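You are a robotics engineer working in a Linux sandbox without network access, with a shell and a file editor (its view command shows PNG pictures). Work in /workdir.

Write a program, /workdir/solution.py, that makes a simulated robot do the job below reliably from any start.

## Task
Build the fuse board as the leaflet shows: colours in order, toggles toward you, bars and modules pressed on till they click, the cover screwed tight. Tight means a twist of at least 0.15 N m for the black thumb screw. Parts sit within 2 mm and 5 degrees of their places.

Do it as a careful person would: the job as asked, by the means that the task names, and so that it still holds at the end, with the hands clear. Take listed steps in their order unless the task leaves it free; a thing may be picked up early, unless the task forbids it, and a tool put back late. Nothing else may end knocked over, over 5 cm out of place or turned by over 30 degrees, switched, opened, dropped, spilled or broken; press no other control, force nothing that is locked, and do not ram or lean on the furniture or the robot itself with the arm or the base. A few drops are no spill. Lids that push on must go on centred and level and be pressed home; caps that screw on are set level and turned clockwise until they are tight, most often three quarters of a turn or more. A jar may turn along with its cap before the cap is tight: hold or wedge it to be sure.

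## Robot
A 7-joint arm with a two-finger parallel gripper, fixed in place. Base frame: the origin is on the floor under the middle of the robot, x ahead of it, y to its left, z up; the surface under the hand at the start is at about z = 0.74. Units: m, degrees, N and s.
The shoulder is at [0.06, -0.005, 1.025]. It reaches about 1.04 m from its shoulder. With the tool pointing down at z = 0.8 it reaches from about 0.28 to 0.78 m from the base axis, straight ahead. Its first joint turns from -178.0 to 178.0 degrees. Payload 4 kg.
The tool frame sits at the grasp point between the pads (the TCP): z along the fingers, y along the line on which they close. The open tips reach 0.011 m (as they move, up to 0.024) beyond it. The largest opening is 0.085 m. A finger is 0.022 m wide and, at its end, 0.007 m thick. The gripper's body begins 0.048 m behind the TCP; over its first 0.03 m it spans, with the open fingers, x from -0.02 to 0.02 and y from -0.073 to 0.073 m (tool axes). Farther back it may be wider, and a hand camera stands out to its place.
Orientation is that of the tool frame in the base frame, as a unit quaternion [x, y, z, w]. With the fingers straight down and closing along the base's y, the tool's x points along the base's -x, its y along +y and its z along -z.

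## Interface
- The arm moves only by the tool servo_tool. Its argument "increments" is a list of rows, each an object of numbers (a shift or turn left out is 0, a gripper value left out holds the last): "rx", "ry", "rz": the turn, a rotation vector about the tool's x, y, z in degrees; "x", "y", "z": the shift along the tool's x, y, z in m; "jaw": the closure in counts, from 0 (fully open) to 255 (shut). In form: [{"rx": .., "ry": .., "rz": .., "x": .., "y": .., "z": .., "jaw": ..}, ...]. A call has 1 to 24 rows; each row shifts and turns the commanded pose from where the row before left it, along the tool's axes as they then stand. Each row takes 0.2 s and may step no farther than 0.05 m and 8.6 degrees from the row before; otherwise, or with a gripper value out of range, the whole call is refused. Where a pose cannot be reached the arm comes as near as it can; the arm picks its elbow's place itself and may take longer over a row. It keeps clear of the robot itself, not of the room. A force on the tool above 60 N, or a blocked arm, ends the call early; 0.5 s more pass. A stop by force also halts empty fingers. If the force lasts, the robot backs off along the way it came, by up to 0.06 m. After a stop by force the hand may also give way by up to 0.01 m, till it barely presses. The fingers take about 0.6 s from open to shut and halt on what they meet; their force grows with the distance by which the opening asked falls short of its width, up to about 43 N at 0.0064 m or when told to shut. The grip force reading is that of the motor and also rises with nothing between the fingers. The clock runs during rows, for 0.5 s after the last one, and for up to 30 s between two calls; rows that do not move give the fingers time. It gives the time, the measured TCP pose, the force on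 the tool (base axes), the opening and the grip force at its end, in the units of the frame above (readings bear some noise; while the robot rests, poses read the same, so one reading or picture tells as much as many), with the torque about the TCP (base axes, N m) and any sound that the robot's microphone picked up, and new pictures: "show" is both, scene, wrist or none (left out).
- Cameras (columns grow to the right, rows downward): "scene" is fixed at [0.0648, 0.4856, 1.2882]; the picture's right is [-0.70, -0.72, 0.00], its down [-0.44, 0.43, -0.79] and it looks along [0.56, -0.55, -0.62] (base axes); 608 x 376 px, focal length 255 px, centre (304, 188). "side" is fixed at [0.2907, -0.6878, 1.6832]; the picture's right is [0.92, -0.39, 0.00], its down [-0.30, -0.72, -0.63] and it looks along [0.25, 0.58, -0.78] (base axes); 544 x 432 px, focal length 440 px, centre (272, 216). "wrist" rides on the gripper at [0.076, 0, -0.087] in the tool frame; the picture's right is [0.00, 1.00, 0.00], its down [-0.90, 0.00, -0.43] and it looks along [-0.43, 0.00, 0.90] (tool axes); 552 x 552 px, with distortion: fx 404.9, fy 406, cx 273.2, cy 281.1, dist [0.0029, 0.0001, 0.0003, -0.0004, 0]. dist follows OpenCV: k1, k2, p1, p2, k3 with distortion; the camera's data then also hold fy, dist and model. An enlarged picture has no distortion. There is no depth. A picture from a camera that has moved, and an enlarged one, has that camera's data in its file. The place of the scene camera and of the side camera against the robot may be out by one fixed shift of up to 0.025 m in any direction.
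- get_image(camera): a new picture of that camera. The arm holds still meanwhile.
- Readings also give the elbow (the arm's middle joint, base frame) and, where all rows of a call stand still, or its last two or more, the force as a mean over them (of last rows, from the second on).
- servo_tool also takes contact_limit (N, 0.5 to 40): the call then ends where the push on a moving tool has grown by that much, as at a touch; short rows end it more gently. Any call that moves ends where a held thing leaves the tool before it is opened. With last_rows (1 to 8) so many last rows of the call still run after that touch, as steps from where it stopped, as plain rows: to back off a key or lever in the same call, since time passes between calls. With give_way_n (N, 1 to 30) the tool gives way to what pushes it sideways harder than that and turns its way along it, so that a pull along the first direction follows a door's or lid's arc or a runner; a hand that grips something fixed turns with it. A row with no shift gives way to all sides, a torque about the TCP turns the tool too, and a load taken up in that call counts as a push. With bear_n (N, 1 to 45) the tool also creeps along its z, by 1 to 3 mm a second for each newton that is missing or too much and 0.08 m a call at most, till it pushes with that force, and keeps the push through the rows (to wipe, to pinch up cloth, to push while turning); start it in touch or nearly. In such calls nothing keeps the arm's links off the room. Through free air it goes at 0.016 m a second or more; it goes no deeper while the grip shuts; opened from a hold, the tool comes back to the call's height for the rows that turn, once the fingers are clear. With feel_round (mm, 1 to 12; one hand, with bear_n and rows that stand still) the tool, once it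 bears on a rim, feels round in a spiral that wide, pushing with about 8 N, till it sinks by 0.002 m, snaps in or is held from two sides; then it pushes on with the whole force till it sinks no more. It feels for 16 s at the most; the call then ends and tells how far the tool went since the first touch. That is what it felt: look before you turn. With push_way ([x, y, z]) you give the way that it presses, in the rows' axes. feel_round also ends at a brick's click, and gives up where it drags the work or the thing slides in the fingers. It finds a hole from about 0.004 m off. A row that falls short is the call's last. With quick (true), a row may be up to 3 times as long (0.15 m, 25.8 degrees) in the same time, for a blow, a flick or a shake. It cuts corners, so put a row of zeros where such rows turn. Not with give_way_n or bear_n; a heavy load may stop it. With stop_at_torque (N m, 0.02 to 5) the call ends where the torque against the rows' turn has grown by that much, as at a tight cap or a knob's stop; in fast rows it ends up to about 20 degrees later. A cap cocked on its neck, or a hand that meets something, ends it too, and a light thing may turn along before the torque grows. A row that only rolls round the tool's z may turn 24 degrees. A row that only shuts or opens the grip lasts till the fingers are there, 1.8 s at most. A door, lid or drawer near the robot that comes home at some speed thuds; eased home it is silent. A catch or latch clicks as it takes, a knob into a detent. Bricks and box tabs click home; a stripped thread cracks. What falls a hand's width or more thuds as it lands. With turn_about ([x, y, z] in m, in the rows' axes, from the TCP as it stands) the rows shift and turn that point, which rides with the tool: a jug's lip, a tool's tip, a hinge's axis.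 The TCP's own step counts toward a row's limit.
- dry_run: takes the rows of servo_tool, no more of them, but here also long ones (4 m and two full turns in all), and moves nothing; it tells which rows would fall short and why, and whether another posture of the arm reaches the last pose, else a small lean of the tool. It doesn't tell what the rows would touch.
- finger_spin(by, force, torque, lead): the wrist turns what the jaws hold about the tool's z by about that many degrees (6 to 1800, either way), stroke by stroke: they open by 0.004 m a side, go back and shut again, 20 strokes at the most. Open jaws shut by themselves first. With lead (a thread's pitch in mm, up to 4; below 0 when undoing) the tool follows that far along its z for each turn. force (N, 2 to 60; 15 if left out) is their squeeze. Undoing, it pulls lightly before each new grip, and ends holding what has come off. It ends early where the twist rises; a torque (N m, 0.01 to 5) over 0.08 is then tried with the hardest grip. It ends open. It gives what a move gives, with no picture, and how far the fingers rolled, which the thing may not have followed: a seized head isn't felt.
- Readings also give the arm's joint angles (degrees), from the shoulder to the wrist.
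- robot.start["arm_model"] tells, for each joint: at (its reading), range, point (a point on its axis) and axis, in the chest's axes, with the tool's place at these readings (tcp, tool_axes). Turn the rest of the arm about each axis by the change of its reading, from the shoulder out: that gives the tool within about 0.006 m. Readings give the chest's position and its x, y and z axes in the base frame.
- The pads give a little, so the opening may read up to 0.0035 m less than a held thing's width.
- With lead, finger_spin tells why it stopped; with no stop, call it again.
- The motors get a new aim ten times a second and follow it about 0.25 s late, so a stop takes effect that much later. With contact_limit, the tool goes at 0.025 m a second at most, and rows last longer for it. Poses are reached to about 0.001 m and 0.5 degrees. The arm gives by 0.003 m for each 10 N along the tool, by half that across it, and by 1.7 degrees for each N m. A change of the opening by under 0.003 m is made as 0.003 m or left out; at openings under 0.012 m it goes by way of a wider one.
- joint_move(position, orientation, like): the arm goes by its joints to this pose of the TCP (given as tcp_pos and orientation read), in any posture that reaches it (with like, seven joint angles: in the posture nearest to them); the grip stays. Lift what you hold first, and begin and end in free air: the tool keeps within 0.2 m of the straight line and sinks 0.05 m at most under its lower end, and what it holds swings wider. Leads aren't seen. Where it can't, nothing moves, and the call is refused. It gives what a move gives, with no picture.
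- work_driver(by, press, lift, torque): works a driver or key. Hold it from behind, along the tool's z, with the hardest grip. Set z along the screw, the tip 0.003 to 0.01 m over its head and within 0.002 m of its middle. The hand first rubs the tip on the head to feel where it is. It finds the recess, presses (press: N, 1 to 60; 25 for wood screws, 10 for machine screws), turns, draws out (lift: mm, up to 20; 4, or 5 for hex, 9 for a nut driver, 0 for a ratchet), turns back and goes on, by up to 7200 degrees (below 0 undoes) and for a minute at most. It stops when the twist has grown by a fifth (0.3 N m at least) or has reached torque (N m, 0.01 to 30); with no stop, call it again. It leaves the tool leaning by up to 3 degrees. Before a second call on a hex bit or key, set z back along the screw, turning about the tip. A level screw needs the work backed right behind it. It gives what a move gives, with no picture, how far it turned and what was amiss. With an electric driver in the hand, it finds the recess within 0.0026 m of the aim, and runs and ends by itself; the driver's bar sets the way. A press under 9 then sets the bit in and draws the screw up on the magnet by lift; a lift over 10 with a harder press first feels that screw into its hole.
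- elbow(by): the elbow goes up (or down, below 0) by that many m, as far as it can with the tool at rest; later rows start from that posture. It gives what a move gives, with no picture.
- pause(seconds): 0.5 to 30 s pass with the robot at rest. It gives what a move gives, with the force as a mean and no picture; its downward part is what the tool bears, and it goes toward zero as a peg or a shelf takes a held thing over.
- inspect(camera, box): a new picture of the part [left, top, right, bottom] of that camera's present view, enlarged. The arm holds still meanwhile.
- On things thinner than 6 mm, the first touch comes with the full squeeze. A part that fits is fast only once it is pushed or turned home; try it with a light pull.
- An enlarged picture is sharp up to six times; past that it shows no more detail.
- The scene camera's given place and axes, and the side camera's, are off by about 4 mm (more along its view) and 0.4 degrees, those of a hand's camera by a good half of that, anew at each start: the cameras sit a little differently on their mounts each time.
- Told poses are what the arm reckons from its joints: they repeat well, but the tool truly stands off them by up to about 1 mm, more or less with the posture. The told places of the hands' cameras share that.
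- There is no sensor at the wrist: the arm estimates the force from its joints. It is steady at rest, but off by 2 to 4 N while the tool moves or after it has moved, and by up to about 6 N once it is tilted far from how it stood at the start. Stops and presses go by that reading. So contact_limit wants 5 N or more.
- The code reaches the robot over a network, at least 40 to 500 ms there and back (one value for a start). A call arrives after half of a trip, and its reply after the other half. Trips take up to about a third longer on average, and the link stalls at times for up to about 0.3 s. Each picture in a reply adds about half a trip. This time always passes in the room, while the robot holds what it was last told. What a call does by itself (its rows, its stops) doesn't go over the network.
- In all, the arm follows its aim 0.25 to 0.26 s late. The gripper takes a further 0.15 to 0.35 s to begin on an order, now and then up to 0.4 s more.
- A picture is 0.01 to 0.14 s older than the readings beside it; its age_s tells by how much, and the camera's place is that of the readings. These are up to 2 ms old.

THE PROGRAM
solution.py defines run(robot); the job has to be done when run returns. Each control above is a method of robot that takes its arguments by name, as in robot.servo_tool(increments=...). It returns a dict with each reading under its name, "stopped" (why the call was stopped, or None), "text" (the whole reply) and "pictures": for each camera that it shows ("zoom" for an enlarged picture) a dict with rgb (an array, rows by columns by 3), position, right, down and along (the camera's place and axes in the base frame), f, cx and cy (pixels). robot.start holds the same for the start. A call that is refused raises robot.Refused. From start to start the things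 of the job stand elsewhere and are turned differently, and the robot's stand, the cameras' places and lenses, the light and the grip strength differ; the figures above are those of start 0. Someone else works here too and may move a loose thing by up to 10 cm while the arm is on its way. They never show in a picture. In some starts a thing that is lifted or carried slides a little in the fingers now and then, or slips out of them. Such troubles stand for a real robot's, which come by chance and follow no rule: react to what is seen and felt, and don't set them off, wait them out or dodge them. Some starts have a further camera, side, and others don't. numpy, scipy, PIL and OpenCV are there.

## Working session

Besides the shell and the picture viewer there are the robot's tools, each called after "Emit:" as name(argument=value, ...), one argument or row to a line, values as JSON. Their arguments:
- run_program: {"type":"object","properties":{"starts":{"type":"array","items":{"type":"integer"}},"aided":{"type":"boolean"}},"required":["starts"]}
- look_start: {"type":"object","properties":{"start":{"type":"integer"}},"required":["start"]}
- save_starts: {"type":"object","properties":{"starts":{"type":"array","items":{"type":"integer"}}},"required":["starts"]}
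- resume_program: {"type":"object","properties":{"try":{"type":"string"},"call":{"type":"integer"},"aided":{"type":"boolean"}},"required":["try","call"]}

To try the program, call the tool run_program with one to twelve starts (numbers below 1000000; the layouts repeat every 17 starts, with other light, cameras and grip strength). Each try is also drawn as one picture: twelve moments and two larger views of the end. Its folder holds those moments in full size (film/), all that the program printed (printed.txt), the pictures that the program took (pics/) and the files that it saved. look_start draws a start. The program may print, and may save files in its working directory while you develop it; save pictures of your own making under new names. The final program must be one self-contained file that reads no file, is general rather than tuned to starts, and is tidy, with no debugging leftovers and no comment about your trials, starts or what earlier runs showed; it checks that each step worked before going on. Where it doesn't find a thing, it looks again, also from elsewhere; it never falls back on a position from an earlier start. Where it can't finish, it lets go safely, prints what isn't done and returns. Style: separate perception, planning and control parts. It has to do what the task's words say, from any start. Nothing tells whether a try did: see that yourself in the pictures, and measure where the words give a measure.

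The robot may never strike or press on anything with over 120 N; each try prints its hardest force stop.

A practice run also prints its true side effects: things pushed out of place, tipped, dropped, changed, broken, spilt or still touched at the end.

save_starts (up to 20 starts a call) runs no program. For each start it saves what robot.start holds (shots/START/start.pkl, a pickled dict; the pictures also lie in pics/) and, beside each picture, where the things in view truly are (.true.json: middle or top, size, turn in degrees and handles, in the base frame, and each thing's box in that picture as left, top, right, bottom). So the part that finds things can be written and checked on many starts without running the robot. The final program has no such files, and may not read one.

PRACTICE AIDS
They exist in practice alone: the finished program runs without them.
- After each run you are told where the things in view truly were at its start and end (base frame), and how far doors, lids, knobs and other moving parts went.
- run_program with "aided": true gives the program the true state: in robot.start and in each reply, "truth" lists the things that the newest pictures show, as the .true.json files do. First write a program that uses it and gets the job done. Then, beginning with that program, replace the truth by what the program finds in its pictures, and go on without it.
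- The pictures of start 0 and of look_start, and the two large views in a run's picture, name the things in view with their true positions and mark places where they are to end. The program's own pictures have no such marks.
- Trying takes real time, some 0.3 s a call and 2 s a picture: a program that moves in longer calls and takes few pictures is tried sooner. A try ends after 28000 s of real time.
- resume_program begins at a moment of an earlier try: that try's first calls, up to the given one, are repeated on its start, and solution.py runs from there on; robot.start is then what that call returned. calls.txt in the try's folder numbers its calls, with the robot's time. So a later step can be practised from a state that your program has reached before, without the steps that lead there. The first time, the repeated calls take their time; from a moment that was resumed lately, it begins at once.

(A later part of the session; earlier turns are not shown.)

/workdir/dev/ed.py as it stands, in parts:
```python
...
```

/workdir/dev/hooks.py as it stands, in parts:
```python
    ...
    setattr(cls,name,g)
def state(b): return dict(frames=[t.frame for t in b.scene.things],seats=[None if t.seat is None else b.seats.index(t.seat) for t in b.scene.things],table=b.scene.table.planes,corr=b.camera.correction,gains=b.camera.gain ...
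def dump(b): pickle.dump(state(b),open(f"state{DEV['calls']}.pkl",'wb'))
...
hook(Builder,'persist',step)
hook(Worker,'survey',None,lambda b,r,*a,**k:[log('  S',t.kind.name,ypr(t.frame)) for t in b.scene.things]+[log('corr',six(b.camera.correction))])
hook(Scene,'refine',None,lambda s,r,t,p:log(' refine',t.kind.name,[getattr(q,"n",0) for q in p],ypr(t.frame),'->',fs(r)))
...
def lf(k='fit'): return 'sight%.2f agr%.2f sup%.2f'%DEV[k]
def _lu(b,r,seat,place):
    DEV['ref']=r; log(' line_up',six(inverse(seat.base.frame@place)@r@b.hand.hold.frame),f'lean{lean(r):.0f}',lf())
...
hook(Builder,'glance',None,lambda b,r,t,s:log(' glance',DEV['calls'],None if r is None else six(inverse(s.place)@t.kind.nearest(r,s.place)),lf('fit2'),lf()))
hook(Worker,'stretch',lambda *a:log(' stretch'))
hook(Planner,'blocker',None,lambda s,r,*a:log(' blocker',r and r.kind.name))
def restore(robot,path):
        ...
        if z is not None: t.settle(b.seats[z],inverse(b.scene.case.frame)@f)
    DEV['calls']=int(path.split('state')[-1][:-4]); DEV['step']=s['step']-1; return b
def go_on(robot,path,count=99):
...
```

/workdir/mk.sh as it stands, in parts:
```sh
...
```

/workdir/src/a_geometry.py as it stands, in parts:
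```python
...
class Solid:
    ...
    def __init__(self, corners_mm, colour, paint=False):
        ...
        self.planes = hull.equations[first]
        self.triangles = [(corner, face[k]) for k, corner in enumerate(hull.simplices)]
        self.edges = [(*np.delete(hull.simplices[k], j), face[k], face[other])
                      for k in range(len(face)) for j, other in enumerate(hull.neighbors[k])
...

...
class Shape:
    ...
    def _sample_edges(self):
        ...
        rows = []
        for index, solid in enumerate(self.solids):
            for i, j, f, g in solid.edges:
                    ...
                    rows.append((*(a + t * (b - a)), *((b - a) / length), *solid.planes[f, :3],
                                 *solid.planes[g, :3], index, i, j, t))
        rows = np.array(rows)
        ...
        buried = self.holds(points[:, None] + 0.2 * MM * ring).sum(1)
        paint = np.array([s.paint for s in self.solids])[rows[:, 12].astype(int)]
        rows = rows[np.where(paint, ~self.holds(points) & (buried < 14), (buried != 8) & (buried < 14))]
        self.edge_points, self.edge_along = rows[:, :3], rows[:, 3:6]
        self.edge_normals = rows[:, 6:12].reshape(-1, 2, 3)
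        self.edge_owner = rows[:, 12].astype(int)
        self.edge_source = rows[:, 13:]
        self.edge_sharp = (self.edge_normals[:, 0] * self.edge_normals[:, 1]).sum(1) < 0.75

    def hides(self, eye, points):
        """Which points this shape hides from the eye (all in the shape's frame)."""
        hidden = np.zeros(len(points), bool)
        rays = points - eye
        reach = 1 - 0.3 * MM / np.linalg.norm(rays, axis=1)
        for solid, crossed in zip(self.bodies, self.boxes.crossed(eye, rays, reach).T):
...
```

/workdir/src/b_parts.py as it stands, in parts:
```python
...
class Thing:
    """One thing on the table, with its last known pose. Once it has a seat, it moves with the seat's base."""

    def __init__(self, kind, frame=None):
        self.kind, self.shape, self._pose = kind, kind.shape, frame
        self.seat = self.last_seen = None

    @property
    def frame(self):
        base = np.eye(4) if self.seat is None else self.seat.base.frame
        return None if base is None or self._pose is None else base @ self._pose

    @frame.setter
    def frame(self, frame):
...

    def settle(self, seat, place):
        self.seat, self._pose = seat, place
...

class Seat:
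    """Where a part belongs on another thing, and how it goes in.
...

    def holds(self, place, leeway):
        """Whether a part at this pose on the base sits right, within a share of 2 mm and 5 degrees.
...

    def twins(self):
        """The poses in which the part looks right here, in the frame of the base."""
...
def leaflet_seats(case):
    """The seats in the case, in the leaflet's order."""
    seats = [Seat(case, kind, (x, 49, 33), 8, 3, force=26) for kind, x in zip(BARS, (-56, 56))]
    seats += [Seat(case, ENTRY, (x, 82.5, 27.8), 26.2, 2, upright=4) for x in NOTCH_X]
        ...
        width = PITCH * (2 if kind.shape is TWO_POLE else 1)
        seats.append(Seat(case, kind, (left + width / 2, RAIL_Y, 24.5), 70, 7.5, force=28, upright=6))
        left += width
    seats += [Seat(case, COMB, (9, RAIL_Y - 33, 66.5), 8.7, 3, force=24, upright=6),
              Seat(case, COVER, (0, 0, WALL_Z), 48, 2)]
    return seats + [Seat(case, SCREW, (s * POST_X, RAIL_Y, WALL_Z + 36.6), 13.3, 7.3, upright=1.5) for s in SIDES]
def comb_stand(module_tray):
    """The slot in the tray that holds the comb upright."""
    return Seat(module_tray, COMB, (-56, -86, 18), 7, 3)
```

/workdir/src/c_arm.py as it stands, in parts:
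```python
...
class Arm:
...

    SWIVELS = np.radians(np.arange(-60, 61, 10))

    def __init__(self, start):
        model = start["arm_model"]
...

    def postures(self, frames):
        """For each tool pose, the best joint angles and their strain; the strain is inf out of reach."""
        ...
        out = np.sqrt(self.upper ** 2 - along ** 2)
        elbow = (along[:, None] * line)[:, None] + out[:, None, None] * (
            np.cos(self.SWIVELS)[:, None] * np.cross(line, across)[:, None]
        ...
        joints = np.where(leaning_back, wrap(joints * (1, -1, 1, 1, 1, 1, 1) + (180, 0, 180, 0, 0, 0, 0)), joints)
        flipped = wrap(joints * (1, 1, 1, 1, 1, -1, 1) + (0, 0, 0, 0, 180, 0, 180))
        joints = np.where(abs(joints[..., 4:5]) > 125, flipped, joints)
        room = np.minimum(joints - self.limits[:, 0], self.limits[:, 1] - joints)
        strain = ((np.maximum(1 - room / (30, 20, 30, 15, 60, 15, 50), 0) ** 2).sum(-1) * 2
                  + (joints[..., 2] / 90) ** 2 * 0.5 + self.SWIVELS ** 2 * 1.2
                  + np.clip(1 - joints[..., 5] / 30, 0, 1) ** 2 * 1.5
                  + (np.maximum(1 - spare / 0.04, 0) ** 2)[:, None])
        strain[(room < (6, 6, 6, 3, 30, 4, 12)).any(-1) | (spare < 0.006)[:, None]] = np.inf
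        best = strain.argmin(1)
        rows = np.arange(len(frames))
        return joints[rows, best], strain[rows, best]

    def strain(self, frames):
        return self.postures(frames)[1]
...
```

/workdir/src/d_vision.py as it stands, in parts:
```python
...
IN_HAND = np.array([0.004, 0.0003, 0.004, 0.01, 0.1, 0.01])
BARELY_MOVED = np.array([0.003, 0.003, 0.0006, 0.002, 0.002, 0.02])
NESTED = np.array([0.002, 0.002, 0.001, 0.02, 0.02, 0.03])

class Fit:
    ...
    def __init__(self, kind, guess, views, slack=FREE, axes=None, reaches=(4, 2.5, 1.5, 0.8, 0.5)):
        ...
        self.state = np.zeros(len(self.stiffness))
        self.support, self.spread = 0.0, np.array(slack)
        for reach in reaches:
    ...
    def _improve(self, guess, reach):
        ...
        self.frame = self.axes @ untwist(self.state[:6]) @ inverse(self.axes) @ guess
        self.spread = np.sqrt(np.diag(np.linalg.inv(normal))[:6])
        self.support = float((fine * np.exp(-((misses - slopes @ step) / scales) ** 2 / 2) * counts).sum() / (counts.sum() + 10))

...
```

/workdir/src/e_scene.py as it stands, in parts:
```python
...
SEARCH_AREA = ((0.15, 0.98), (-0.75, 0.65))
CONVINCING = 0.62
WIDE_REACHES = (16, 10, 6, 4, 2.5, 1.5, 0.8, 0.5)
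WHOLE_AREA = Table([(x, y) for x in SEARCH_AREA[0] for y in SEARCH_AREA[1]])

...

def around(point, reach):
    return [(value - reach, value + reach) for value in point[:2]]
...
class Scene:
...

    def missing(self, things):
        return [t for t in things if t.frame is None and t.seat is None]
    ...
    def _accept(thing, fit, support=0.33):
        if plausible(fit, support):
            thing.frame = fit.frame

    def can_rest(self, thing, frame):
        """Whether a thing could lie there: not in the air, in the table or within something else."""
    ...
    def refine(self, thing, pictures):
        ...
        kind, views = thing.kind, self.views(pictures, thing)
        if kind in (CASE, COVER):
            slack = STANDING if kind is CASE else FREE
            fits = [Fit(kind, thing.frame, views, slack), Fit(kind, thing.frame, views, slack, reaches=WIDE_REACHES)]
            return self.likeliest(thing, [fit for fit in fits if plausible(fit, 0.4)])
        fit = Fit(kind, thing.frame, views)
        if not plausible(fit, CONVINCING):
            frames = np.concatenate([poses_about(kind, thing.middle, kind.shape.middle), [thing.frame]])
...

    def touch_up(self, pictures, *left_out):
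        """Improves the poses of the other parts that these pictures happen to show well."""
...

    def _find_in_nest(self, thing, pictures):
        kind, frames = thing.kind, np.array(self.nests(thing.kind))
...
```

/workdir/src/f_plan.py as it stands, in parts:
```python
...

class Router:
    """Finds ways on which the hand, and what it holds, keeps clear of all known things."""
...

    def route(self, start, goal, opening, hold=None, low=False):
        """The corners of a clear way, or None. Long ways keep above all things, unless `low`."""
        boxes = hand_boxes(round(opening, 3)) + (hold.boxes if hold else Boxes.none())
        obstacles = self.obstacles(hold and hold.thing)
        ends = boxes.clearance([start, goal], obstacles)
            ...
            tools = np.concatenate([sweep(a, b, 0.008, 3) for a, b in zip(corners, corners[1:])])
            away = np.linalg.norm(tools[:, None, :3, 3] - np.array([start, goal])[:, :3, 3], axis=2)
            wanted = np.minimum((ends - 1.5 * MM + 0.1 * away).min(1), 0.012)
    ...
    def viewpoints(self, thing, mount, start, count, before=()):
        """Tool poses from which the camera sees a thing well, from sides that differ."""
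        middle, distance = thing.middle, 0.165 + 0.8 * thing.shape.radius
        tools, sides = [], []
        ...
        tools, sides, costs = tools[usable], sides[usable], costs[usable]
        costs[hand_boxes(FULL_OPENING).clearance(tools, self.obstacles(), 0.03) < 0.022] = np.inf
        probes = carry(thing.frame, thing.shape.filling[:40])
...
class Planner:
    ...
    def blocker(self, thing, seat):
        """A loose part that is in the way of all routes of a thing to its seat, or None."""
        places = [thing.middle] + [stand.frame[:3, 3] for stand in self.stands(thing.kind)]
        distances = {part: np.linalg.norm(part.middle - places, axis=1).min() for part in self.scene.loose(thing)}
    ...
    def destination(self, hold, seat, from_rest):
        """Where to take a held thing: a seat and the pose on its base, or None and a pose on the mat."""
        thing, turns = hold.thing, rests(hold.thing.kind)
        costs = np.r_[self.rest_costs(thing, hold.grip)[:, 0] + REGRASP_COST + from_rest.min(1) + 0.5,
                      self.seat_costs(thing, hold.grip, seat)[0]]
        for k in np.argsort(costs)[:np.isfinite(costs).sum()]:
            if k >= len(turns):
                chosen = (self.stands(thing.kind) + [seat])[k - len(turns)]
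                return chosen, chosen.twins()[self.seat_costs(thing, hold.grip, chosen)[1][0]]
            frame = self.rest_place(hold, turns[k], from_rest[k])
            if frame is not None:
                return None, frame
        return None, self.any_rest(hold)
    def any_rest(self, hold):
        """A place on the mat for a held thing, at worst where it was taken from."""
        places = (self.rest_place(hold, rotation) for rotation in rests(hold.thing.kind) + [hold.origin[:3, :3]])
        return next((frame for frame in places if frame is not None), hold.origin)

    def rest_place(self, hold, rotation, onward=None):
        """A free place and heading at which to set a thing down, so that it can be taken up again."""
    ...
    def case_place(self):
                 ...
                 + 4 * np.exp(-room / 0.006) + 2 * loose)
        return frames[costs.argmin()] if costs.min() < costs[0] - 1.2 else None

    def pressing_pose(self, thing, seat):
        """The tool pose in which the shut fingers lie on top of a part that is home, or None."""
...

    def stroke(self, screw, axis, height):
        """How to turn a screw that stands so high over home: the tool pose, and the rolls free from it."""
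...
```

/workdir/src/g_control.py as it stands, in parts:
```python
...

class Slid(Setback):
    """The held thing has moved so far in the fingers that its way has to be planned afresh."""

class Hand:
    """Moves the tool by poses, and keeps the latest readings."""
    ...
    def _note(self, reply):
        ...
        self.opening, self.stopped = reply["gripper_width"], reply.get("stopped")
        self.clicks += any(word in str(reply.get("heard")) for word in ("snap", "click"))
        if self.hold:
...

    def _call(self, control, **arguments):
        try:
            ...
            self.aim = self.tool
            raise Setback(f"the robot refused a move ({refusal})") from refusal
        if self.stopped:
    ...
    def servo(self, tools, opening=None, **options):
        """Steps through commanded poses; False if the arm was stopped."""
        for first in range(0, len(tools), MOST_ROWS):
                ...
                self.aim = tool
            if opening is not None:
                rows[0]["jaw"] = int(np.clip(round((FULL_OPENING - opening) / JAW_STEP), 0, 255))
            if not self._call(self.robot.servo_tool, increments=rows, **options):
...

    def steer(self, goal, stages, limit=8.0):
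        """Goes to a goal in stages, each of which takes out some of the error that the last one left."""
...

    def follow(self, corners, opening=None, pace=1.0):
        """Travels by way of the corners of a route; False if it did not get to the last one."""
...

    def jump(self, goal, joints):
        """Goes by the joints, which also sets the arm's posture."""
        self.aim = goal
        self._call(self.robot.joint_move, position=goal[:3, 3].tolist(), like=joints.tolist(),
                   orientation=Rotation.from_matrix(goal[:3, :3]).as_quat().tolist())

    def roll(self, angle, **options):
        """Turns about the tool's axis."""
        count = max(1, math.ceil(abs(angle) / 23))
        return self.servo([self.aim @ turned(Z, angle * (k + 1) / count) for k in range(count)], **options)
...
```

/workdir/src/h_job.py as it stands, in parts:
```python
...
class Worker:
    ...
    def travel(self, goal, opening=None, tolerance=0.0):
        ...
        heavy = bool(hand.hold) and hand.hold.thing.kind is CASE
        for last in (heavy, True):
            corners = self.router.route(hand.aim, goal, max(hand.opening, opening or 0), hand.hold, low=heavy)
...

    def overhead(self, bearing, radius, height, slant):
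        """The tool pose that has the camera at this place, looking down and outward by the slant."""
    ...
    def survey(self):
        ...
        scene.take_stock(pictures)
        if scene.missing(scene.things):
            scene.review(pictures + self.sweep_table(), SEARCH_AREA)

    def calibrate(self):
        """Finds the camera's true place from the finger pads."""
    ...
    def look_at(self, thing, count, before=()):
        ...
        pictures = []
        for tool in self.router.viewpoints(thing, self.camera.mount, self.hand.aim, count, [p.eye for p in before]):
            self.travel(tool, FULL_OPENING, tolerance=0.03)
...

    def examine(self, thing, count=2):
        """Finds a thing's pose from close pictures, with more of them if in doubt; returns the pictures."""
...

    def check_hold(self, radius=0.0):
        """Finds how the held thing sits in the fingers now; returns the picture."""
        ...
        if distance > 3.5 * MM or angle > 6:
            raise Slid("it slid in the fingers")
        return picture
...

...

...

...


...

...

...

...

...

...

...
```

```bash
cd /workdir && cp -r src /tmp/src_019 && cat > /tmp/p1.py <<'EOF'
exec(open('/workdir/dev/ed.py').read())
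# ---- geometry: drop unused fields, bound memory
sub(G,"""        self.triangles = [(corner, face[k]) for k, corner in enumerate(hull.simplices)]
""","")
sub(G,"""*solid.planes[g, :3], index, i, j, t))""","""*solid.planes[g, :3], solid.paint))""")
sub(G,"for index, solid in enumerate(self.solids):","for solid in self.solids:")
sub(G,"""        paint = np.array([s.paint for s in self.solids])[rows[:, 12].astype(int)]
        rows = rows[np.where(paint, ""","""        rows = rows[np.where(rows[:, 12], """)
sub(G,"""        self.edge_owner = rows[:, 12].astype(int)
        self.edge_source = rows[:, 13:]
""","")
sub(G,"""        hidden = np.zeros(len(points), bool)
        rays = points - eye
""","""        if len(points) > 1500:
            return np.concatenate([self.hides(eye, half) for half in np.array_split(points, 2)])
        hidden = np.zeros(len(points), bool)
        rays = points - eye
""")
sub(V,"self.support, self.spread = 0.0, np.array(slack)","self.support = 0.0")
sub(V,"""        self.spread = np.sqrt(np.diag(np.linalg.inv(normal))[:6])
""","")
sub(V,"""BARELY_MOVED = np.array([0.003, 0.003, 0.0006, 0.002, 0.002, 0.02])
""","""UNMOVED = np.array([0.001, 0.001, 0.0004, 0.001, 0.001, 0.007])
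""")
# ---- parts
sub(B,'''    """One thing on the table, with its last known pose. Once it has a seat, it moves with the seat's base."""
''','''    """One thing on the table, with its last known pose and the doubt about that, in metres.

    Once it has a seat, it moves with the seat's base."""
''')
sub(B,"""        self.seat = self.last_seen = None
""","""        self.seat = self.last_seen = None
        self.doubt = 2 * MM
""")
sub(B,"""    def settle(self, seat, place):""",'''    def adjust(self, frame, about, error):
        """Moves the thing along the table toward a measured pose, as far as the error of that merits."""
        gain = self.doubt ** 2 / (self.doubt ** 2 + error ** 2)
        step = twist(inverse(about) @ frame @ inverse(self.frame) @ about) * (1, 1, 0, 0, 0, 1)
        self.frame = about @ untwist(gain * step) @ inverse(about) @ self.frame
        self.doubt *= math.sqrt(1 - gain)

    def settle(self, seat, place):''')
between(B,"class Seat:","    @property\n    def frame(self):\n        return self.base",'''@functools.lru_cache(maxsize=2)
def assembly(base, *parts):
    """A thing and the parts seated in it, as one kind."""
    solids = list(base.shape.solids)
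    for part in parts:
        place = inverse(base.frame) @ part.frame
        solids += [Solid(carry(place, s.corners) / MM, part.kind.colour if s.colour == "own" else s.colour, s.paint)
                   for s in part.shape.solids]
    return Kind(base.kind.name, Shape(solids, base.shape.spacing)) if parts else base.kind


class Seat:
    """Where a part belongs on another thing, and how it goes in.

    Its heights over home are given in mm: the part passes other things from `depth` on, has to be
    well aimed from `gate` on, and slides freely to below `catch`. There a push of `force` clicks it
    home. `upright` is how much it matters that the hand stands straight."""

    def __init__(self, base, kind, place, depth, catch, gate=None, force=0, upright=0.5):
        self.base, self.kind, self.place, self.force, self.upright = base, kind, shift_mm(*place), force, upright
        self.depth, self.gate, self.catch = depth * MM, (gate or depth) * MM, catch * MM
        self.in_row = kind in MODULES or kind is BLANK

''')
sub(B,"70, 7.5, force=28","70, 8.5, gate=7, force=28")
sub(B,"Seat(case, COVER, (0, 0, WALL_Z), 48, 2)","Seat(case, COVER, (0, 0, WALL_Z), 48, 2.6, gate=7)")
sub(B,"(-56, -86, 18), 7, 3)","(-56, -86, 18), 7, 4)")
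sub(B,"(x, 49, 33), 8, 3, force=26","(x, 49, 33), 8, 4, force=26")
# ---- arm
between(A,"    def postures(self, frames):","        elbow = (along",'''    def _wrist(self, frames):
        """Where the wrist is from the shoulder, and how far."""
        wrist = frames[:, :3, 3] - self.hand * frames[:, :3, 2] - self.shoulder
        return wrist, np.linalg.norm(wrist, axis=1)

    def bend(self, frames):
        """The least angle between tool and forearm, wherever the elbow is. The wrist winds up where it passes zero."""
        wrist, span = self._wrist(frames)
        forearm = np.minimum((span ** 2 + self.fore ** 2 - self.upper ** 2) / (2 * span * self.fore), 1)
        return np.degrees(np.arccos(np.clip((frames[:, :3, 2] * unit(wrist)).sum(1), -1, 1)) - np.arccos(forearm))

    def postures(self, frames):
        """For each tool pose, the best joint angles and their strain; the strain is inf out of reach."""
        frames = np.asarray(frames).reshape(-1, 4, 4)
        wrist, span = self._wrist(frames)
        spare, bend = self.upper + self.fore - span, self.bend(frames)
        line = unit(wrist)
        across = unit(np.cross(Z, line))
        along = np.minimum((self.upper ** 2 - self.fore ** 2 + span ** 2) / (2 * span), self.upper)
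        out = np.sqrt(self.upper ** 2 - along ** 2)
''')
between(A,"        flipped = wrap(","    def strain(",'''        room = np.minimum(joints - self.limits[:, 0], self.limits[:, 1] - joints)
        strain = ((np.maximum(1 - room / (30, 20, 30, 15, 60, 15, 50), 0) ** 2).sum(-1) * 2
                  + (joints[..., 2] / 90) ** 2 * 0.5 + self.SWIVELS ** 2 * 1.2)
        best = np.arange(len(frames)), (strain + 100 * (room < self.MARGINS).any(-1)).argmin(1)
        strain = strain[best] + np.maximum(1 - spare / 0.04, 0) ** 2 + 1.5 * np.maximum((25 - bend) / 17, 0) ** 2
        return joints[best], np.where((room[best] < self.MARGINS).any(-1) | (spare < 0.006) | (bend < 8), np.inf, strain)

''')
sub(A,"    SWIVELS = np.radians(np.arange(-60, 61, 10))\n","    SWIVELS = np.radians(np.arange(-60, 61, 10))\n    MARGINS = (6, 6, 6, 3, 30, 4, 12)\n")
# ---- scene
sub(E,"""        if plausible(fit, support):
            thing.frame = fit.frame

    def can_rest""","""        if plausible(fit, support):
            thing.frame, thing.doubt = fit.frame, 2 * MM if fit.support > 0.55 else GRAVE_DOUBT

    def can_rest""")
sub(E,"CONVINCING = 0.62\n","CONVINCING = 0.62\nGRAVE_DOUBT = 3 * MM\n")
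between(E,"        if kind in (CASE, COVER):\n            slack","        fit = Fit(kind, thing.frame, views)\n",'''        if thing in self.large:
            fits = [Fit(kind, thing.frame, views), Fit(kind, thing.frame, views, reaches=WIDE_REACHES)]
            fit = self.likeliest(thing, [fit for fit in fits if plausible(fit, 0.4)])
            if fit is None or kind is COVER or angle_between(fit.frame[:3, 2], Z) > 1.5:
                return fit
            return Fit(kind, levelled(fit.frame), views, STANDING)
''')
sub(E,"def around(point, reach):",'''def levelled(frame):
    """The pose of a large thing that stands flat on the mat at about this place."""
    return pose((*frame[:2, 3], TABLE_Z), turn(Z, heading(frame[:3, 0])))


def around(point, reach):''')
sub(E,"    def touch_up(self",'''    def locate(self, base, pictures, about):
        """Fits a thing together with what is seated in it, close to where it is thought to be."""
        parts = [t for t in self.things if t.seat and t.seat.base is base and t.kind is not SCREW]
        doubt = max(base.doubt / MM, 0.8)
        return Fit(assembly(base, *parts), base.frame, self.views(pictures, base, *parts), UNMOVED * doubt, about,
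                   (2 * doubt, 1.5 * doubt, 0.8, 0.5))

    def touch_up(self''')
# ---- plan
between(F,"    def route(self, start, goal","        obstacles = self.obstacles(hold and",'''    def route(self, start, goal, opening, hold=None, low=False):
        """The corners of a clear way, or None. Long ways keep above all things, unless `low`."""
        boxes = laden_boxes(opening, hold)
''')
sub(F,"class Router:",'''def laden_boxes(opening, hold):
    return hand_boxes(round(opening, 3)) + (hold.boxes if hold else Boxes.none())


class Router:''')
between(F,"            away = np.linalg.norm(tools[:, None","        middle, distance = thing.middle",'''            offsets = tools[:, None] - np.array([start, goal])
            aside = np.linalg.norm(offsets[..., :2, 3], axis=2) + 0.07 * np.linalg.norm(offsets[..., :3, :3], axis=(2, 3))
            wanted = np.minimum((ends - 1.5 * MM + 0.1 * aside).min(1), 0.012)
            under_way = np.linalg.norm(offsets[..., :3, 3], axis=2).min(1) > 0.03
            if (boxes.clearance(tools, obstacles) >= wanted).all() and self._in_reach(tools[under_way]):
                return corners[1:]
        return None

    def _in_reach(self, tools):
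        bends = self.arm.bend(tools)
        return not len(tools) or (bends.min() >= min(3, bends[0]) and np.isfinite(self.arm.strain(tools[::3])).mean() > 0.8)

    def viewpoints(self, thing, mount, hold, start, count, before=()):
        """Tool poses from which the camera sees a thing well, from sides that differ."""
''')
sub(F,"costs[hand_boxes(FULL_OPENING).clearance(tools, self.obstacles(), 0.03) < 0.022] = np.inf",
      "costs[laden_boxes(FULL_OPENING, hold).clearance(tools, self.obstacles(hold and hold.thing), 0.03) < 0.022] = np.inf")
sub(F,"places = [thing.middle] + [stand.frame[:3, 3] for stand in self.stands(thing.kind)]","places = [thing.middle] + [stand.frame[:3, 3] for stand in self.stands(thing.kind) + [seat]]")
between(F,"        places = (self.rest_place(hold, rotation) for","    def rest_place",'''        thing, turns = hold.thing, rests(hold.thing.kind)
        if thing.kind is CASE:
            free = CASE.shape.outline.clearance(levelled(thing.frame), self.scene.obstacles(thing))[0] > 2 * MM
            return levelled(thing.frame) if free else hold.origin
        if carry(hold.origin, thing.shape.hull)[:, 2].min() < TABLE_Z + 3 * MM:
            turns = turns + [hold.origin[:3, :3]]
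        places = (self.rest_place(hold, rotation) for rotation in turns)
        return next((frame for frame in places if frame is not None), hold.origin)

''')
sub(F,"        return frames[costs.argmin()] if costs.min() < costs[0] - 1.2 else None","""        costs[0] += 20 * (angle_between(case.frame[:3, 2], Z) > 1.5)
        return frames[costs.argmin()] if costs.min() < costs[0] - 1.2 else None""")
between(F,"    def pressing_pose","    def stroke(","")
# ---- control
between(C,"class Slid(Setback):","class Hand:",'''class Surprise(Setback):
    """Things are not where they were thought to be; the hand may keep what it holds while plans are made afresh."""


''')
sub(C,"""        self.clicks += any(""","""        self.joints = reply["joint angles"]
        self.clicks += any(""")
sub(C,"    def _call(self",'''    @property
    def wound_up(self):
        """Whether the wrist is bent back or turned so far that it will soon meet its ends."""
        return self.joints[5] < 0 or abs(self.joints[4]) > 135

    def _call(self''')
sub(C,'''"""Steps through commanded poses; False if the arm was stopped."""''','''"""Steps through commanded poses; False if the arm was stopped. What is held stays held."""''')
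sub(C,"            if opening is not None:\n","            if opening is not None and self.hold is None:\n")
between(C,"    def steer(self","    def follow(",'''    def steer(self, goal, way, stages, limit=8.0, point=(0, 0, 0)):
        """Goes along a direction to a goal in stages. Each takes out some of the error that the last one
        left at a point of the tool."""
        left = way * (way @ (self.tool - goal)[:3, 3])
        mark, shift, swing = self.aim, np.zeros(3), np.zeros(3)
        for k in range(1, stages + 1):
            shift += 0.6 * (carry(mark, point) - carry(self.tool, point))
            swing += 0.3 * twist(inverse(self.tool) @ mark)[3:]
            mark = pose(left * (1 - k / stages)) @ goal
            if not self.line(pose(shift) @ mark @ untwist(np.r_[0, 0, 0, swing]), 0.004, contact_limit=limit):
                return False
        return True

''')
# ---- job
between(H,"        for last in (heavy, True):","    def overhead(",'''        if hand.wound_up and not heavy:
            self.stretch(goal)
        for last in (heavy, True):
            corners = self.router.route(hand.aim, goal, max(hand.opening, opening or 0), hand.hold, low=heavy)
            if corners and (hand.follow(corners, opening, 0.5 if heavy else 1.0) or gap(hand.tool, goal)[0] < tolerance):
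                return
            if last or (corners and hand.stopped):
                raise Setback((hand.stopped or "the arm fell short") if corners else "there is no clear way")
            self.stretch(goal)

    def stretch(self, toward):
        """Rises well clear of everything, and brings the arm into its easiest posture there.

        A wound-up wrist may have to get there by way of a pose in which it is nearly straight."""
        self.withdraw()
        bearing, *_, roll = polar(toward)
        rest, straight = unpolar([(bearing, radius, 1.06, 0, slant, np.clip(roll, -1.6, 1.6)) for radius, slant in ((0.42, 0), (0.6, -0.8))])
        self.hand.follow([self.router.via(self.hand.aim, 1.0, 0.5), rest])
        for tool in (rest, straight, rest):
            with contextlib.suppress(Setback):
                self.hand.jump(tool, self.arm.postures(tool)[0][0])
                if tool is rest:
                    break
        self.check_grip_kept()

    def withdraw(self):
        """Rises until the hand, and what it holds, is above all things on the table; the case stays low."""
        hand = self.hand
        rise = CRUISE_Z - laden_boxes(FULL_OPENING, hand.hold).at(hand.aim).lowest()
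        if rise > 0 and not (hand.hold and hand.hold.thing.kind is CASE):
            first = raised(hand.aim, min(rise, 0.02))
            hand.follow([first, self.router.via(first, hand.aim[2, 3] + rise + MM, 1)])
        hand.anchor()

''')
sub(H,"""            with contextlib.suppress(Setback):
                self.hand.jump(tool, self.arm.postures(tool)[0][0])
                if tool is rest:
                    break
        self.check_grip_kept()
""","""            if self.hand.jump(tool, self.arm.postures(tool)[0][0]) and tool is rest:
                return
""")
sub(C,"""class Surprise(Setback):""","""class Refusal(Setback):
    \"\"\"The robot would not make a move.\"\"\"


class Surprise(Setback):""")
sub(C,'raise Setback(f"the robot refused','raise Refusal(f"the robot refused')
between(C,"    def jump(self","    def roll(",'''    def jump(self, goal, joints):
        """Goes by the joints, which also sets the arm's posture; False if the robot found no way."""
        self.aim = goal
        with contextlib.suppress(Refusal):
            return self._call(self.robot.joint_move, position=goal[:3, 3].tolist(), like=joints.tolist(),
                              orientation=Rotation.from_matrix(goal[:3, :3]).as_quat().tolist())
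        return False

''')
between(H,"        if scene.missing(scene.things):\n","    def calibrate",'''        for last in (False, False, True):
            for thing in scene.loose():
                if thing.doubt >= GRAVE_DOUBT and not scene.is_nested(thing):
                    pictures += self.verify(thing)
            if last or not scene.missing(scene.things):
                break
            pictures += self.sweep_table() if self.sweeps < 2 else []
            scene.review(pictures, SEARCH_AREA)

    def verify(self, thing):
        """Takes a closer look at a doubtful find; returns the pictures if they disprove it."""
        pictures = []
        try:
            self.examine(thing, 2, pictures)
        except Setback:
            self.get_clear()
        return pictures if thing.frame is None else []

''')
sub(E,"    def _find_in_nest(",'''    def is_nested(self, thing):
        return any(thing.kind.gap(thing.frame, nest) < (4 * MM, 0) for nest in self.nests(thing.kind))

    def _find_in_nest(''')
sub(E,"thing.kind.gap(thing.frame, nest) < (4 * MM, 0) for","gap(thing.frame, nest)[0] < 4 * MM for")
sub(H,"self.router.viewpoints(thing, self.camera.mount, self.hand.aim, count,","self.router.viewpoints(thing, self.camera.mount, self.hand.hold, self.hand.aim, count,")
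between(H,"    def examine(self","    def check_hold",'''    def examine(self, thing, count=2, pictures=None):
        """Finds a thing's pose from close pictures, with more of them if in doubt; returns the pictures."""
        pictures = [] if pictures is None else pictures
        for more in (count, 2):
            pictures += self.look_at(thing, more, pictures)
            fit = self.scene.refine(thing, pictures)
            if fit is not None:
                as_thought = thing.kind.gap(fit.frame, thing.frame)[1] < 15
                thing.frame, thing.doubt = fit.frame, 0.9 * MM
                if plausible(fit, 0.55 if as_thought else 0.7):
                    break
        if fit is None:
            thing.lose()
            raise Setback("it is not where it was")
        self.scene.touch_up(pictures, thing)
        return pictures

''')
sub(H,'raise Slid("it slid','raise Surprise("it slid')
between(H,"    def last_look(self","        if seen is None:\n            before",'''    def last_look(self, thing):
        """From just above a thing: its pose as seen from there, or None if it does not seem to be there."""
        picture = self.camera.snap(thing.middle, thing.shape.radius + 0.012)
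        fit = Fit(thing.kind, thing.frame, self.scene.views([picture], thing), UNMOVED, pose(thing.middle), (2.5, 1.5, 0.8, 0.5))
        return None if fit.sight > 0.15 and (fit.support < 0.38 or fit.agreement < 0.3) else fit.as_seen_in(picture)

    def pick(self, thing, grip):
        """Takes a thing by a grip, and lifts it a little."""
        hand, frame, width = self.hand, grip.frames[0], grip.widths[0]
        opening = self.planner.widest(thing.frame @ frame, width, thing)
        self.travel(backed(thing.frame @ frame, STAND_OFF), opening)
        seen = self.last_look(thing)
''')
sub(H,"""        held = inverse(hand.tool) @ seen
        held[1, 3] = inverse(frame)[1, 3]
        hand.hold = Hold(thing, held, width)
""","""        between_pads = twist(inverse(hand.tool) @ tool) * (1, 0, 1, 0, 1, 0)
        hand.hold = Hold(thing, untwist(between_pads) @ inverse(frame), width)
""")
sub(H,"return hand.steer(tool, 2) or gap(hand.tool, tool)[0] < 2 * MM or hand.steer(tool, 1, 10)","return hand.steer(tool, tool[:3, 2], 2) or gap(hand.tool, tool)[0] < 2 * MM or hand.steer(tool, tool[:3, 2], 1, 10)")
sub(H,"""        hand.line(backed(canted(3 * MM, 10), 0.025), 0.005)
        if not hand.steer(canted(3 * MM, 10), 2) and gap(hand.tool, canted(3 * MM, 10))[0] > 2.5 * MM:
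            return False
        offset = hand.aim @ inverse(canted(3 * MM, 10))
""","""        beside = canted(3 * MM, 10)
        hand.line(backed(beside, 0.025), 0.005)
        if not hand.steer(beside, beside[:3, 2], 2) and gap(hand.tool, beside)[0] > 2.5 * MM:
            return False
        offset = hand.aim @ inverse(beside)
""")
sub(H,"""TIGHT_TORQUE = 0.33
""","""TIGHT_TORQUE = 0.33
LOW_HOVER = 0.016
# Where to aim, in mm from the seat, after each miss.
NUDGES = ((0, 0), (-1, 0), (0, -1.3), (0, 1.3), (1.3, 0), (0, 0), (-1, -1.5), (-1, 1.5), (-2, 0), (2, 0))
""")
sub(H,"""        self.in_work = self.from_rest = None
""","""        self.in_work = self.from_rest = None
        self.clicks_before = 0
""")
sub(H,"self.shunned, self.in_work = [], None\n        for _","self.shunned, self.in_work, self.clicks_before = [], None, self.hand.clicks\n        for _")
sub(H,"if not isinstance(setback, Slid) or self.hand.hold.thing.kind is CASE:","if not isinstance(setback, Surprise) or self.in_work is self.scene.case:")
sub(H,"        pictures = self.examine(case, 3)\n        place","        self.examine(case, 3)\n        place")
sub(H,"self.pick(case, grip, pictures)","self.pick(case, grip)")
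between(H,"    def spare(self, kind):","    # ---- the screws",'''    def spare(self, seat):
        """The loose thing for a seat that lies in the case already, or else promises the least trouble."""
        things = [t for t in self.scene.things if t.kind is seat.kind and t.seat is None]
        astray = [t for t in things if t.frame is None and t.last_seen is not None]
        if astray or all(t.frame is None for t in things):
            self.look_for((astray + things)[0])
        known = [t for t in things if t.frame is not None]
        if not known:
            raise Setback("it is not to be seen")
        return min(known, key=lambda t: (not self.scene.in_case(t), self.failures[t] // 2, t is not self.in_work,
                                         t.frame[2, 2] < 0.95, t.middle[0]))

    def take(self, thing, seat):
        """Picks up a part for a seat, or else moves what keeps the hand from it; True if it holds the part."""
        self.from_rest, from_hand = self.planner.outlook(thing, seat)
        grip = self.planner.choose_grip(thing, from_hand, self.shunned)
        if grip is None:
            self.set_aside(self.planner.blocker(thing, seat) or thing)
            return False
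        self.shunned.append(thing.frame @ grip.frames[0])
        self.pick(thing, grip)
        self.check_hold()
        return True

    def set_aside(self, thing):
        self.examine(thing)
        grip = self.planner.choose_grip(thing, self.planner.rest_costs(thing, grips_of(thing.kind)).min(0), self.shunned)
        if grip is None:
            raise Setback(f"the hand cannot get at the {thing.kind.name}")
        self.shunned.append(thing.frame @ grip.frames[0])
        self.pick(thing, grip)
        self.put_down(self.planner.any_rest(self.hand.hold), check=False)

    # ---- from the hand to the seat

    def fill(self, seat):
        """Brings a part one move nearer to its seat; True once it is home."""
        self.find_case()
        if self.hand.hold is None:
            thing = self.in_work = self.spare(seat)
            if self.settle(thing, seat, self.examine(thing, 3 if thing.kind in (ENTRY, SCREW) else 2)):
                return True
            if not self.take(thing, seat):
                return False
        thing = self.hand.hold.thing
        target, place = self.planner.destination(self.hand.hold, seat, self.from_rest)
        if target is None:
            self.put_down(place)
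            return False
        self.insert(target, place)
        self.let_go()
        thing.frame = target.base.frame @ place
        return target is seat and self.settle(thing, seat, [self.camera.snap(thing.middle, max(thing.shape.radius + 0.02, 0.06))])

    def insert(self, seat, place):
        """Slides the held thing into a seat and presses it till it clicks, with a few tries."""
        hand, base = self.hand, seat.base
        for _ in range(3):
            base.doubt = math.hypot(base.doubt, 0.6 * MM)
            home = self.approach(seat, place)
            if home is not None and self.slide_in(seat, home) and self.press(seat, place):
                return
            self.failures[seat] += 1
            hand.bear(2, 3)
            hand.line(raised(hand.aim, base.frame[2, 3] + place[2, 3] + seat.depth + 0.012 - hand.hold.thing.frame[2, 3]), 0.005)
            hand.anchor()
        self.get_clear()
        self.examine(base, 3)
        raise Setback("it does not go in")

    def approach(self, seat, place):
        """Brings the held thing to the seat's gate; returns the tool pose for home, or None if it is held up.

        A part of the row passes its neighbour's top with room to spare, and then keeps close to its side."""
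        hand = self.hand
        along, across = seat.base.frame[:3, :2].T * MM
        nudge = np.array(NUDGES[self.failures[seat] % len(NUDGES)]) @ (along, across) - 0.5 * along * seat.in_row
        self.travel(raised(seat.base.frame @ place @ inverse(hand.hold.frame), seat.depth + 0.012))
        deep = seat.depth > seat.gate + LOW_HOVER
        home = self.line_up(seat, place, 1.2 * MM if deep else 0.5 * MM)
        if deep:
            hand.line(pose(seat.depth * Z + (2.5 * along + nudge) * seat.in_row) @ home, 0.004, contact_limit=10)
            hand.line(raised(hand.aim, -0.01), 0.004, contact_limit=10)
            if not hand.line(raised(home, seat.gate + LOW_HOVER), 0.004, contact_limit=10):
                if hand.tool[2, 3] - home[2, 3] > seat.depth - 0.01:
                    return None
                hand.line(raised(hand.aim, home[2, 3] + seat.gate + LOW_HOVER - hand.aim[2, 3]), 0.004, contact_limit=12)
            home = self.line_up(seat, place, 0.5 * MM)
        home = pose(nudge) @ home
        hand.steer(raised(home, seat.gate + MM), Z, 4, point=hand.hold.frame[:3, 3])
        return home

    def line_up(self, seat, place, error):
        """Looks at the held thing and its seat in one picture; returns the tool pose for home."""
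        base, picture = seat.base, self.check_hold(0.06)
        fit = self.scene.locate(base, [picture], base.frame @ place)
        if fit.support > 0.3:
            base.adjust(fit.as_seen_in(picture), base.frame @ place, error)
        elif fit.sight > 0.02 and self.failures[base, seat] < 2:
            self.failures[base, seat] += 1
            self.withdraw()
            base.lose()
            raise Surprise(f"the {base.kind.name} is not where it was")
        return base.frame @ place @ inverse(self.hand.hold.frame)

    def slide_in(self, seat, home):
        """Lowers the held thing as far as it goes freely, feeling for the way if need be; True if that is far enough."""
        hand = self.hand
        for limit in (7, 11, 15) if seat.force else (7, 10):
            hand.lower(hand.tool[2, 3] - home[2, 3] + 5 * MM, limit, 0.003)
            if hand.tool[2, 3] - home[2, 3] < seat.catch:
                return True
        if self.failures[seat] and not seat.in_row:
            hand.bear(9, feel_round=3)
            hand.lower(hand.tool[2, 3] - home[2, 3] + 5 * MM, 7, 0.003)
        return hand.tool[2, 3] - home[2, 3] < seat.catch

    def press(self, seat, place):
        """Presses the held thing home; False if it should have clicked and has not.

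        A click draws the part to its very place, which tells where its base is."""
        hand, base = self.hand, seat.base
        for force in (seat.force, seat.force + 12):
            if seat.force and hand.clicks == self.clicks_before:
                hand.bear(force)
        if seat.force and hand.clicks == self.clicks_before:
            return False
        hand.bear(2, 5)
        if seat.force:
            base.adjust(pose((hand.hold.thing.frame - base.frame @ place)[:3, 3]) @ base.frame, base.frame @ place, 0.5 * MM)
        return True

    def settle(self, thing, seat, pictures):
        """Counts a part as fitted if these pictures show it in its seat, and it has clicked where it should."""
        clicked = self.hand.clicks > self.clicks_before
        if not self.scene.in_case(thing) or (seat.force and not clicked):
            return False
        part = Fit(thing.kind, thing.frame, self.scene.views(pictures, thing), FREE / 8)
        seen = inverse(self.scene.locate(seat.base, pictures, seat.frame).frame) @ part.frame
        home = thing.kind.gap(seen, seat.place)[0] < 8 * MM if seat.force else seat.holds(seen)
        if home and plausible(part, 0.4):
            thing.settle(seat, seen if thing.kind is SCREW else thing.kind.nearest(seat.place, seen))
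        return thing.seat is seat

''')
between(B,"    def holds(self, place, leeway):","    def twins(self)",'''    def holds(self, place):
        """Whether a part at this pose on the base sits right. A screw only has to stand in its hole."""
        offset = (place - self.place)[:3, 3]
        if self.kind is SCREW:
            return np.linalg.norm(offset[:2]) < 2.2 * MM and offset[2] < self.catch + MM
        distance, angle = self.kind.gap(place, self.place)
        return distance < 2 * MM and angle < 5

''')
sub(E,"    def missing(self, things):",'''    def in_case(self, thing):
        return self.case.frame is not None and (abs(carry(inverse(self.case.frame), thing.middle)[:2]) < (0.14, 0.09)).all()

    def missing(self, things):''')
# hooks
K='/workdir/dev/hooks.py'
between(K,"def _lu(b,r,seat,place):","hook(Worker,'stretch'","""def _lu(b,r,seat,place,*a):
    DEV['ref']=r; log(' line_up',f'lean{lean(r):.0f}',lf(),'case',ypr(seat.base.frame)[[0,1,3]],f'doubt{seat.base.doubt*1000:.1f}')
hook(Builder,'line_up',None,_lu)
hook(Thing,'adjust',lambda t,f,a,e:log(' adjust',six(inverse(a)@f@inverse(t.frame)@a)[[0,1,2,5]],f'gain{t.doubt**2/(t.doubt**2+e**2):.2f} err{e*1000:.1f}'))
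hook(Worker,'last_look',None,lambda b,r,t:log(' last_look',DEV['calls'],r is not None and (r-t.frame)[:3,3]*1000,lf()))
hook(Scene,'locate',None,lambda s,r,*a:DEV.update(loc=r))
hook(Seat,'holds',None,lambda s,r,p:log(' holds',r,six(inverse(s.place)@s.kind.nearest(p,s.place))))
hook(Builder,'settle',None,lambda b,r,t,s,p:b.scene.in_case(t) and log(' glance',DEV['calls'],r,lf('fit2'),lf()))
""")
sub(K,"mount=b.camera.told_mount,","mount=b.camera.told_mount,doubt=[t.doubt for t in b.scene.things],")
sub(K,"    DEV['calls']=int(","    b.scene.case.doubt=s.get('doubt',[0.0009])[0]\n    DEV['calls']=int(")
sub(K,"log('  S',t.kind.name,ypr(t.frame))","log('  S',t.kind.name,ypr(t.frame),t.doubt*1000)")
EOF
python /tmp/p1.py && ./mk.sh && (timeout 560 python dev/t_plan.py "range(17,26)" comb,screw,cover > /tmp/a1.txt 2>&1 & timeout 560 python dev/t_plan.py "range(26,34)" comb,screw,cover > /tmp/a2.txt 2>&1; wait; cat /tmp/a1.txt /tmp/a2.txt | cut -c1-260)
```

```text
/workdir/src/c_arm.py:83: RuntimeWarning: invalid value encountered in arccos
  return np.degrees(np.arccos(np.clip((frames[:, :3, 2] * unit(wrist)).sum(1), -1, 1)) - np.arccos(forearm))
0 case [655.4 -70.9 -90. ] -> [520. -70. -90.] 0.2
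    comb [393 178] t91: (aside thumb screw) [w30 c1.7 r0.37 l1 o-71 > mat r0.54 l0 o-107] [w30 c2.0 r0.54 l60 o-108 > stand r0.57 l30 o-149] [w30 c1.1 r0.59 l0 o31 > seat r0.41 l0 o-11]  2.4
    cover [ 736 -386] t0: [w14 c0.7 r0.79 l45 o-114 > seat r0.49 l45 o-95]  0.6
1 case [ 673.5 -137.    -7.7] -> [ 520. -120.  -90.] 0.2
    comb [433 255] t93: [w30 c2.9 r0.46 l63 o-105 > stand r0.58 l30 o30] [w30 c1.1 r0.55 l0 o31 > seat r0.42 l0 o-18]  0.6
    cover [ 734 -433] t0: [w14 c0.7 r0.81 l45 o-120 > seat r0.49 l45 o-101]  0.3
    thumb scr [553 109] t89: [w25 c1.4 r0.51 l59 o106 > seat r0.50 l30 o89]  1.6
2 case [561.3 -16.8  -3.8] -> [570. -10. -90.] 0.2
    green bar [ 430 -297] t90: NO GRIP 1.7
    comb [403 354] t92: [w30 c2.1 r0.50 l2 o77 > mat r0.54 l0 o73] [w30 c1.6 r0.54 l60 o-108 > stand r0.59 l30 o36] [w30 c1.1 r0.57 l0 o37 > seat r0.45 l0 o-2]  0.7
3 case [ 594.1 -133.   -10.3] -> [ 530. -110.  -90.] 0.2
    comb [476 190] t67: [w30 c1.6 r0.47 l37 o23 > stand r0.54 l30 o-152] [w30 c1.1 r0.52 l0 o29 > seat r0.43 l0 o-16]  0.7
    cover [ 685 -437] t0: [w14 c0.5 r0.77 l30 o58 > seat r0.50 l30 o80]  0.3
4 case [521.1 -40.1  -2.7] -> [450. -70. -90.] 0.2
  again [510. -80. -90.]
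    comb [447 310] t91: [w30 c1.9 r0.51 l5 o-27 > mat r0.54 l0 o-73] [w30 c1.6 r0.54 l60 o108 > stand r0.56 l30 o32] [w30 c1.1 r0.54 l0 o33 > seat r0.40 l0 o-13]  0.8
5 case [555.6  30.1 -89.9] -> False 0.2
    comb [434 276] t74: [w30 c1.9 r0.46 l16 o37 > mat r0.67 l0 o-82] [w30 c1.6 r0.67 l60 o-83 > stand r0.58 l30 o43] [w30 c1.1 r0.57 l0 o44 > seat r0.44 l0 o3]  0.6
6 case [ 586.4 -113.     5.9] -> [500. -70. -90.] 0.2
    comb [499 271] t93: [w30 c1.9 r0.52 l6 o-85 > mat r0.54 l0 o-73] [w30 c1.6 r0.54 l60 o108 > stand r0.57 l30 o-149] [w30 c1.1 r0.59 l0 o31 > seat r0.39 l0 o-12]  0.6
    cover [ 734 -383] t0: [w14 c0.7 r0.78 l45 o-117 > seat r0.47 l45 o-95]  0.2
7 case [565.8 -24.9  12.9] -> [460. -30. -90.] 0.2
    cover [ 734 -334] t0: [w14 c0.5 r0.77 l30 o-114 > seat r0.43 l30 o-91]  0.3
8 case [605.4 -20.4 -90.1] -> [510. -20. -90.] 0.2
/workdir/src/c_arm.py:83: RuntimeWarning: invalid value encountered in arccos
  return np.degrees(np.arccos(np.clip((frames[:, :3, 2] * unit(wrist)).sum(1), -1, 1)) - np.arccos(forearm))
9 case [619.7  18.7  -0.8] -> [420. -30. -90.] 0.2
  again [520. -30. -90.]
10 case [ 496.7 -122.8  166.7] -> [ 540. -120.  -90.] 0.2
    comb [320 151] t89: [w30 c2.0 r0.29 l16 o-25 > mat r0.34 l15 o-80] [w30 c1.6 r0.34 l60 o-82 > stand r0.49 l30 o30] [w30 c1.1 r0.47 l0 o32 > seat r0.44 l0 o-17]  0.9
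11 case [ 633.7  -70.8 -158. ] -> [520. -80. -90.] 0.2
    comb [426 155] t92: [w30 c2.1 r0.41 l2 o2 > mat r0.54 l0 o-73] [w30 c1.6 r0.54 l60 o108 > stand r0.58 l30 o-149] [w30 c1.1 r0.59 l0 o31 > seat r0.41 l0 o-13]  0.7
    cover [ 734 -383] t0: [w14 c0.7 r0.78 l45 o-117 > seat r0.49 l45 o-96]  0.3
12 case [ 609.9 -144.5   -5.4] -> [ 510. -130.  -90.] 0.2
    comb [374 169] t87: (aside thumb screw) [w30 c2.0 r0.35 l57 o77 > stand r0.54 l30 o28] [w30 c1.1 r0.52 l0 o29 > seat r0.41 l0 o-20]  2.2
    cover [ 684 -433] t0: [w14 c0.5 r0.77 l30 o58 > seat r0.49 l30 o77]  0.3
13 case [ 524.5  -11.1 -179.8] -> [ 420.  -20. -110.] 0.2
  again [500. -30. -90.]
    comb [404 342] t94: [w30 c2.1 r0.50 l4 o32 > mat r0.62 l0 o-89] [w30 c1.6 r0.62 l60 o92 > stand r0.56 l30 o-142] [w30 c1.1 r0.57 l0 o38 > seat r0.38 l0 o-6]  0.8
    thumb scr [467 244] t61: [w25 c1.5 r0.49 l31 o-0 > seat r0.43 l30 o105]  1.5
14 case [ 515.3 -160.6  -89.8] -> False 0.2
    comb [398 269] t89: [w30 c1.7 r0.42 l1 o31 > mat r0.53 l0 o-96] [w30 c2.0 r0.53 l60 o-97 > stand r0.47 l30 o24] [w30 c1.1 r0.45 l0 o25 > seat r0.43 l0 o-23]  0.7
15 case [ 472.8  -27.  -179.8] -> [600. -30. -84.] 0.2
    blue bar [ 489 -272] t174: NO GRIP 1.9
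    green bar [ 407 -328] t88: NO GRIP 1.5
  again [520. -30. -90.]
    comb [396 206] t93: [w30 c2.1 r0.41 l3 o-11 > mat r0.54 l0 o-73] [w30 c1.6 r0.54 l60 o108 > stand r0.55 l30 o39] [w30 c1.1 r0.53 l0 o41 > seat r0.40 l0 o-6]  0.7
16 case [586.  -27.5 178.6] -> [520. -70. -90.] 0.2
    comb [453 308] t90: [w30 c2.0 r0.50 l60 o-91 > stand r0.58 l30 o-147] [w30 c1.1 r0.59 l0 o32 > seat r0.41 l0 o-11]  0.6
    cover [ 734 -383] t0: [w14 c0.7 r0.78 l45 o-117 > seat r0.49 l45 o-95]  0.3
```

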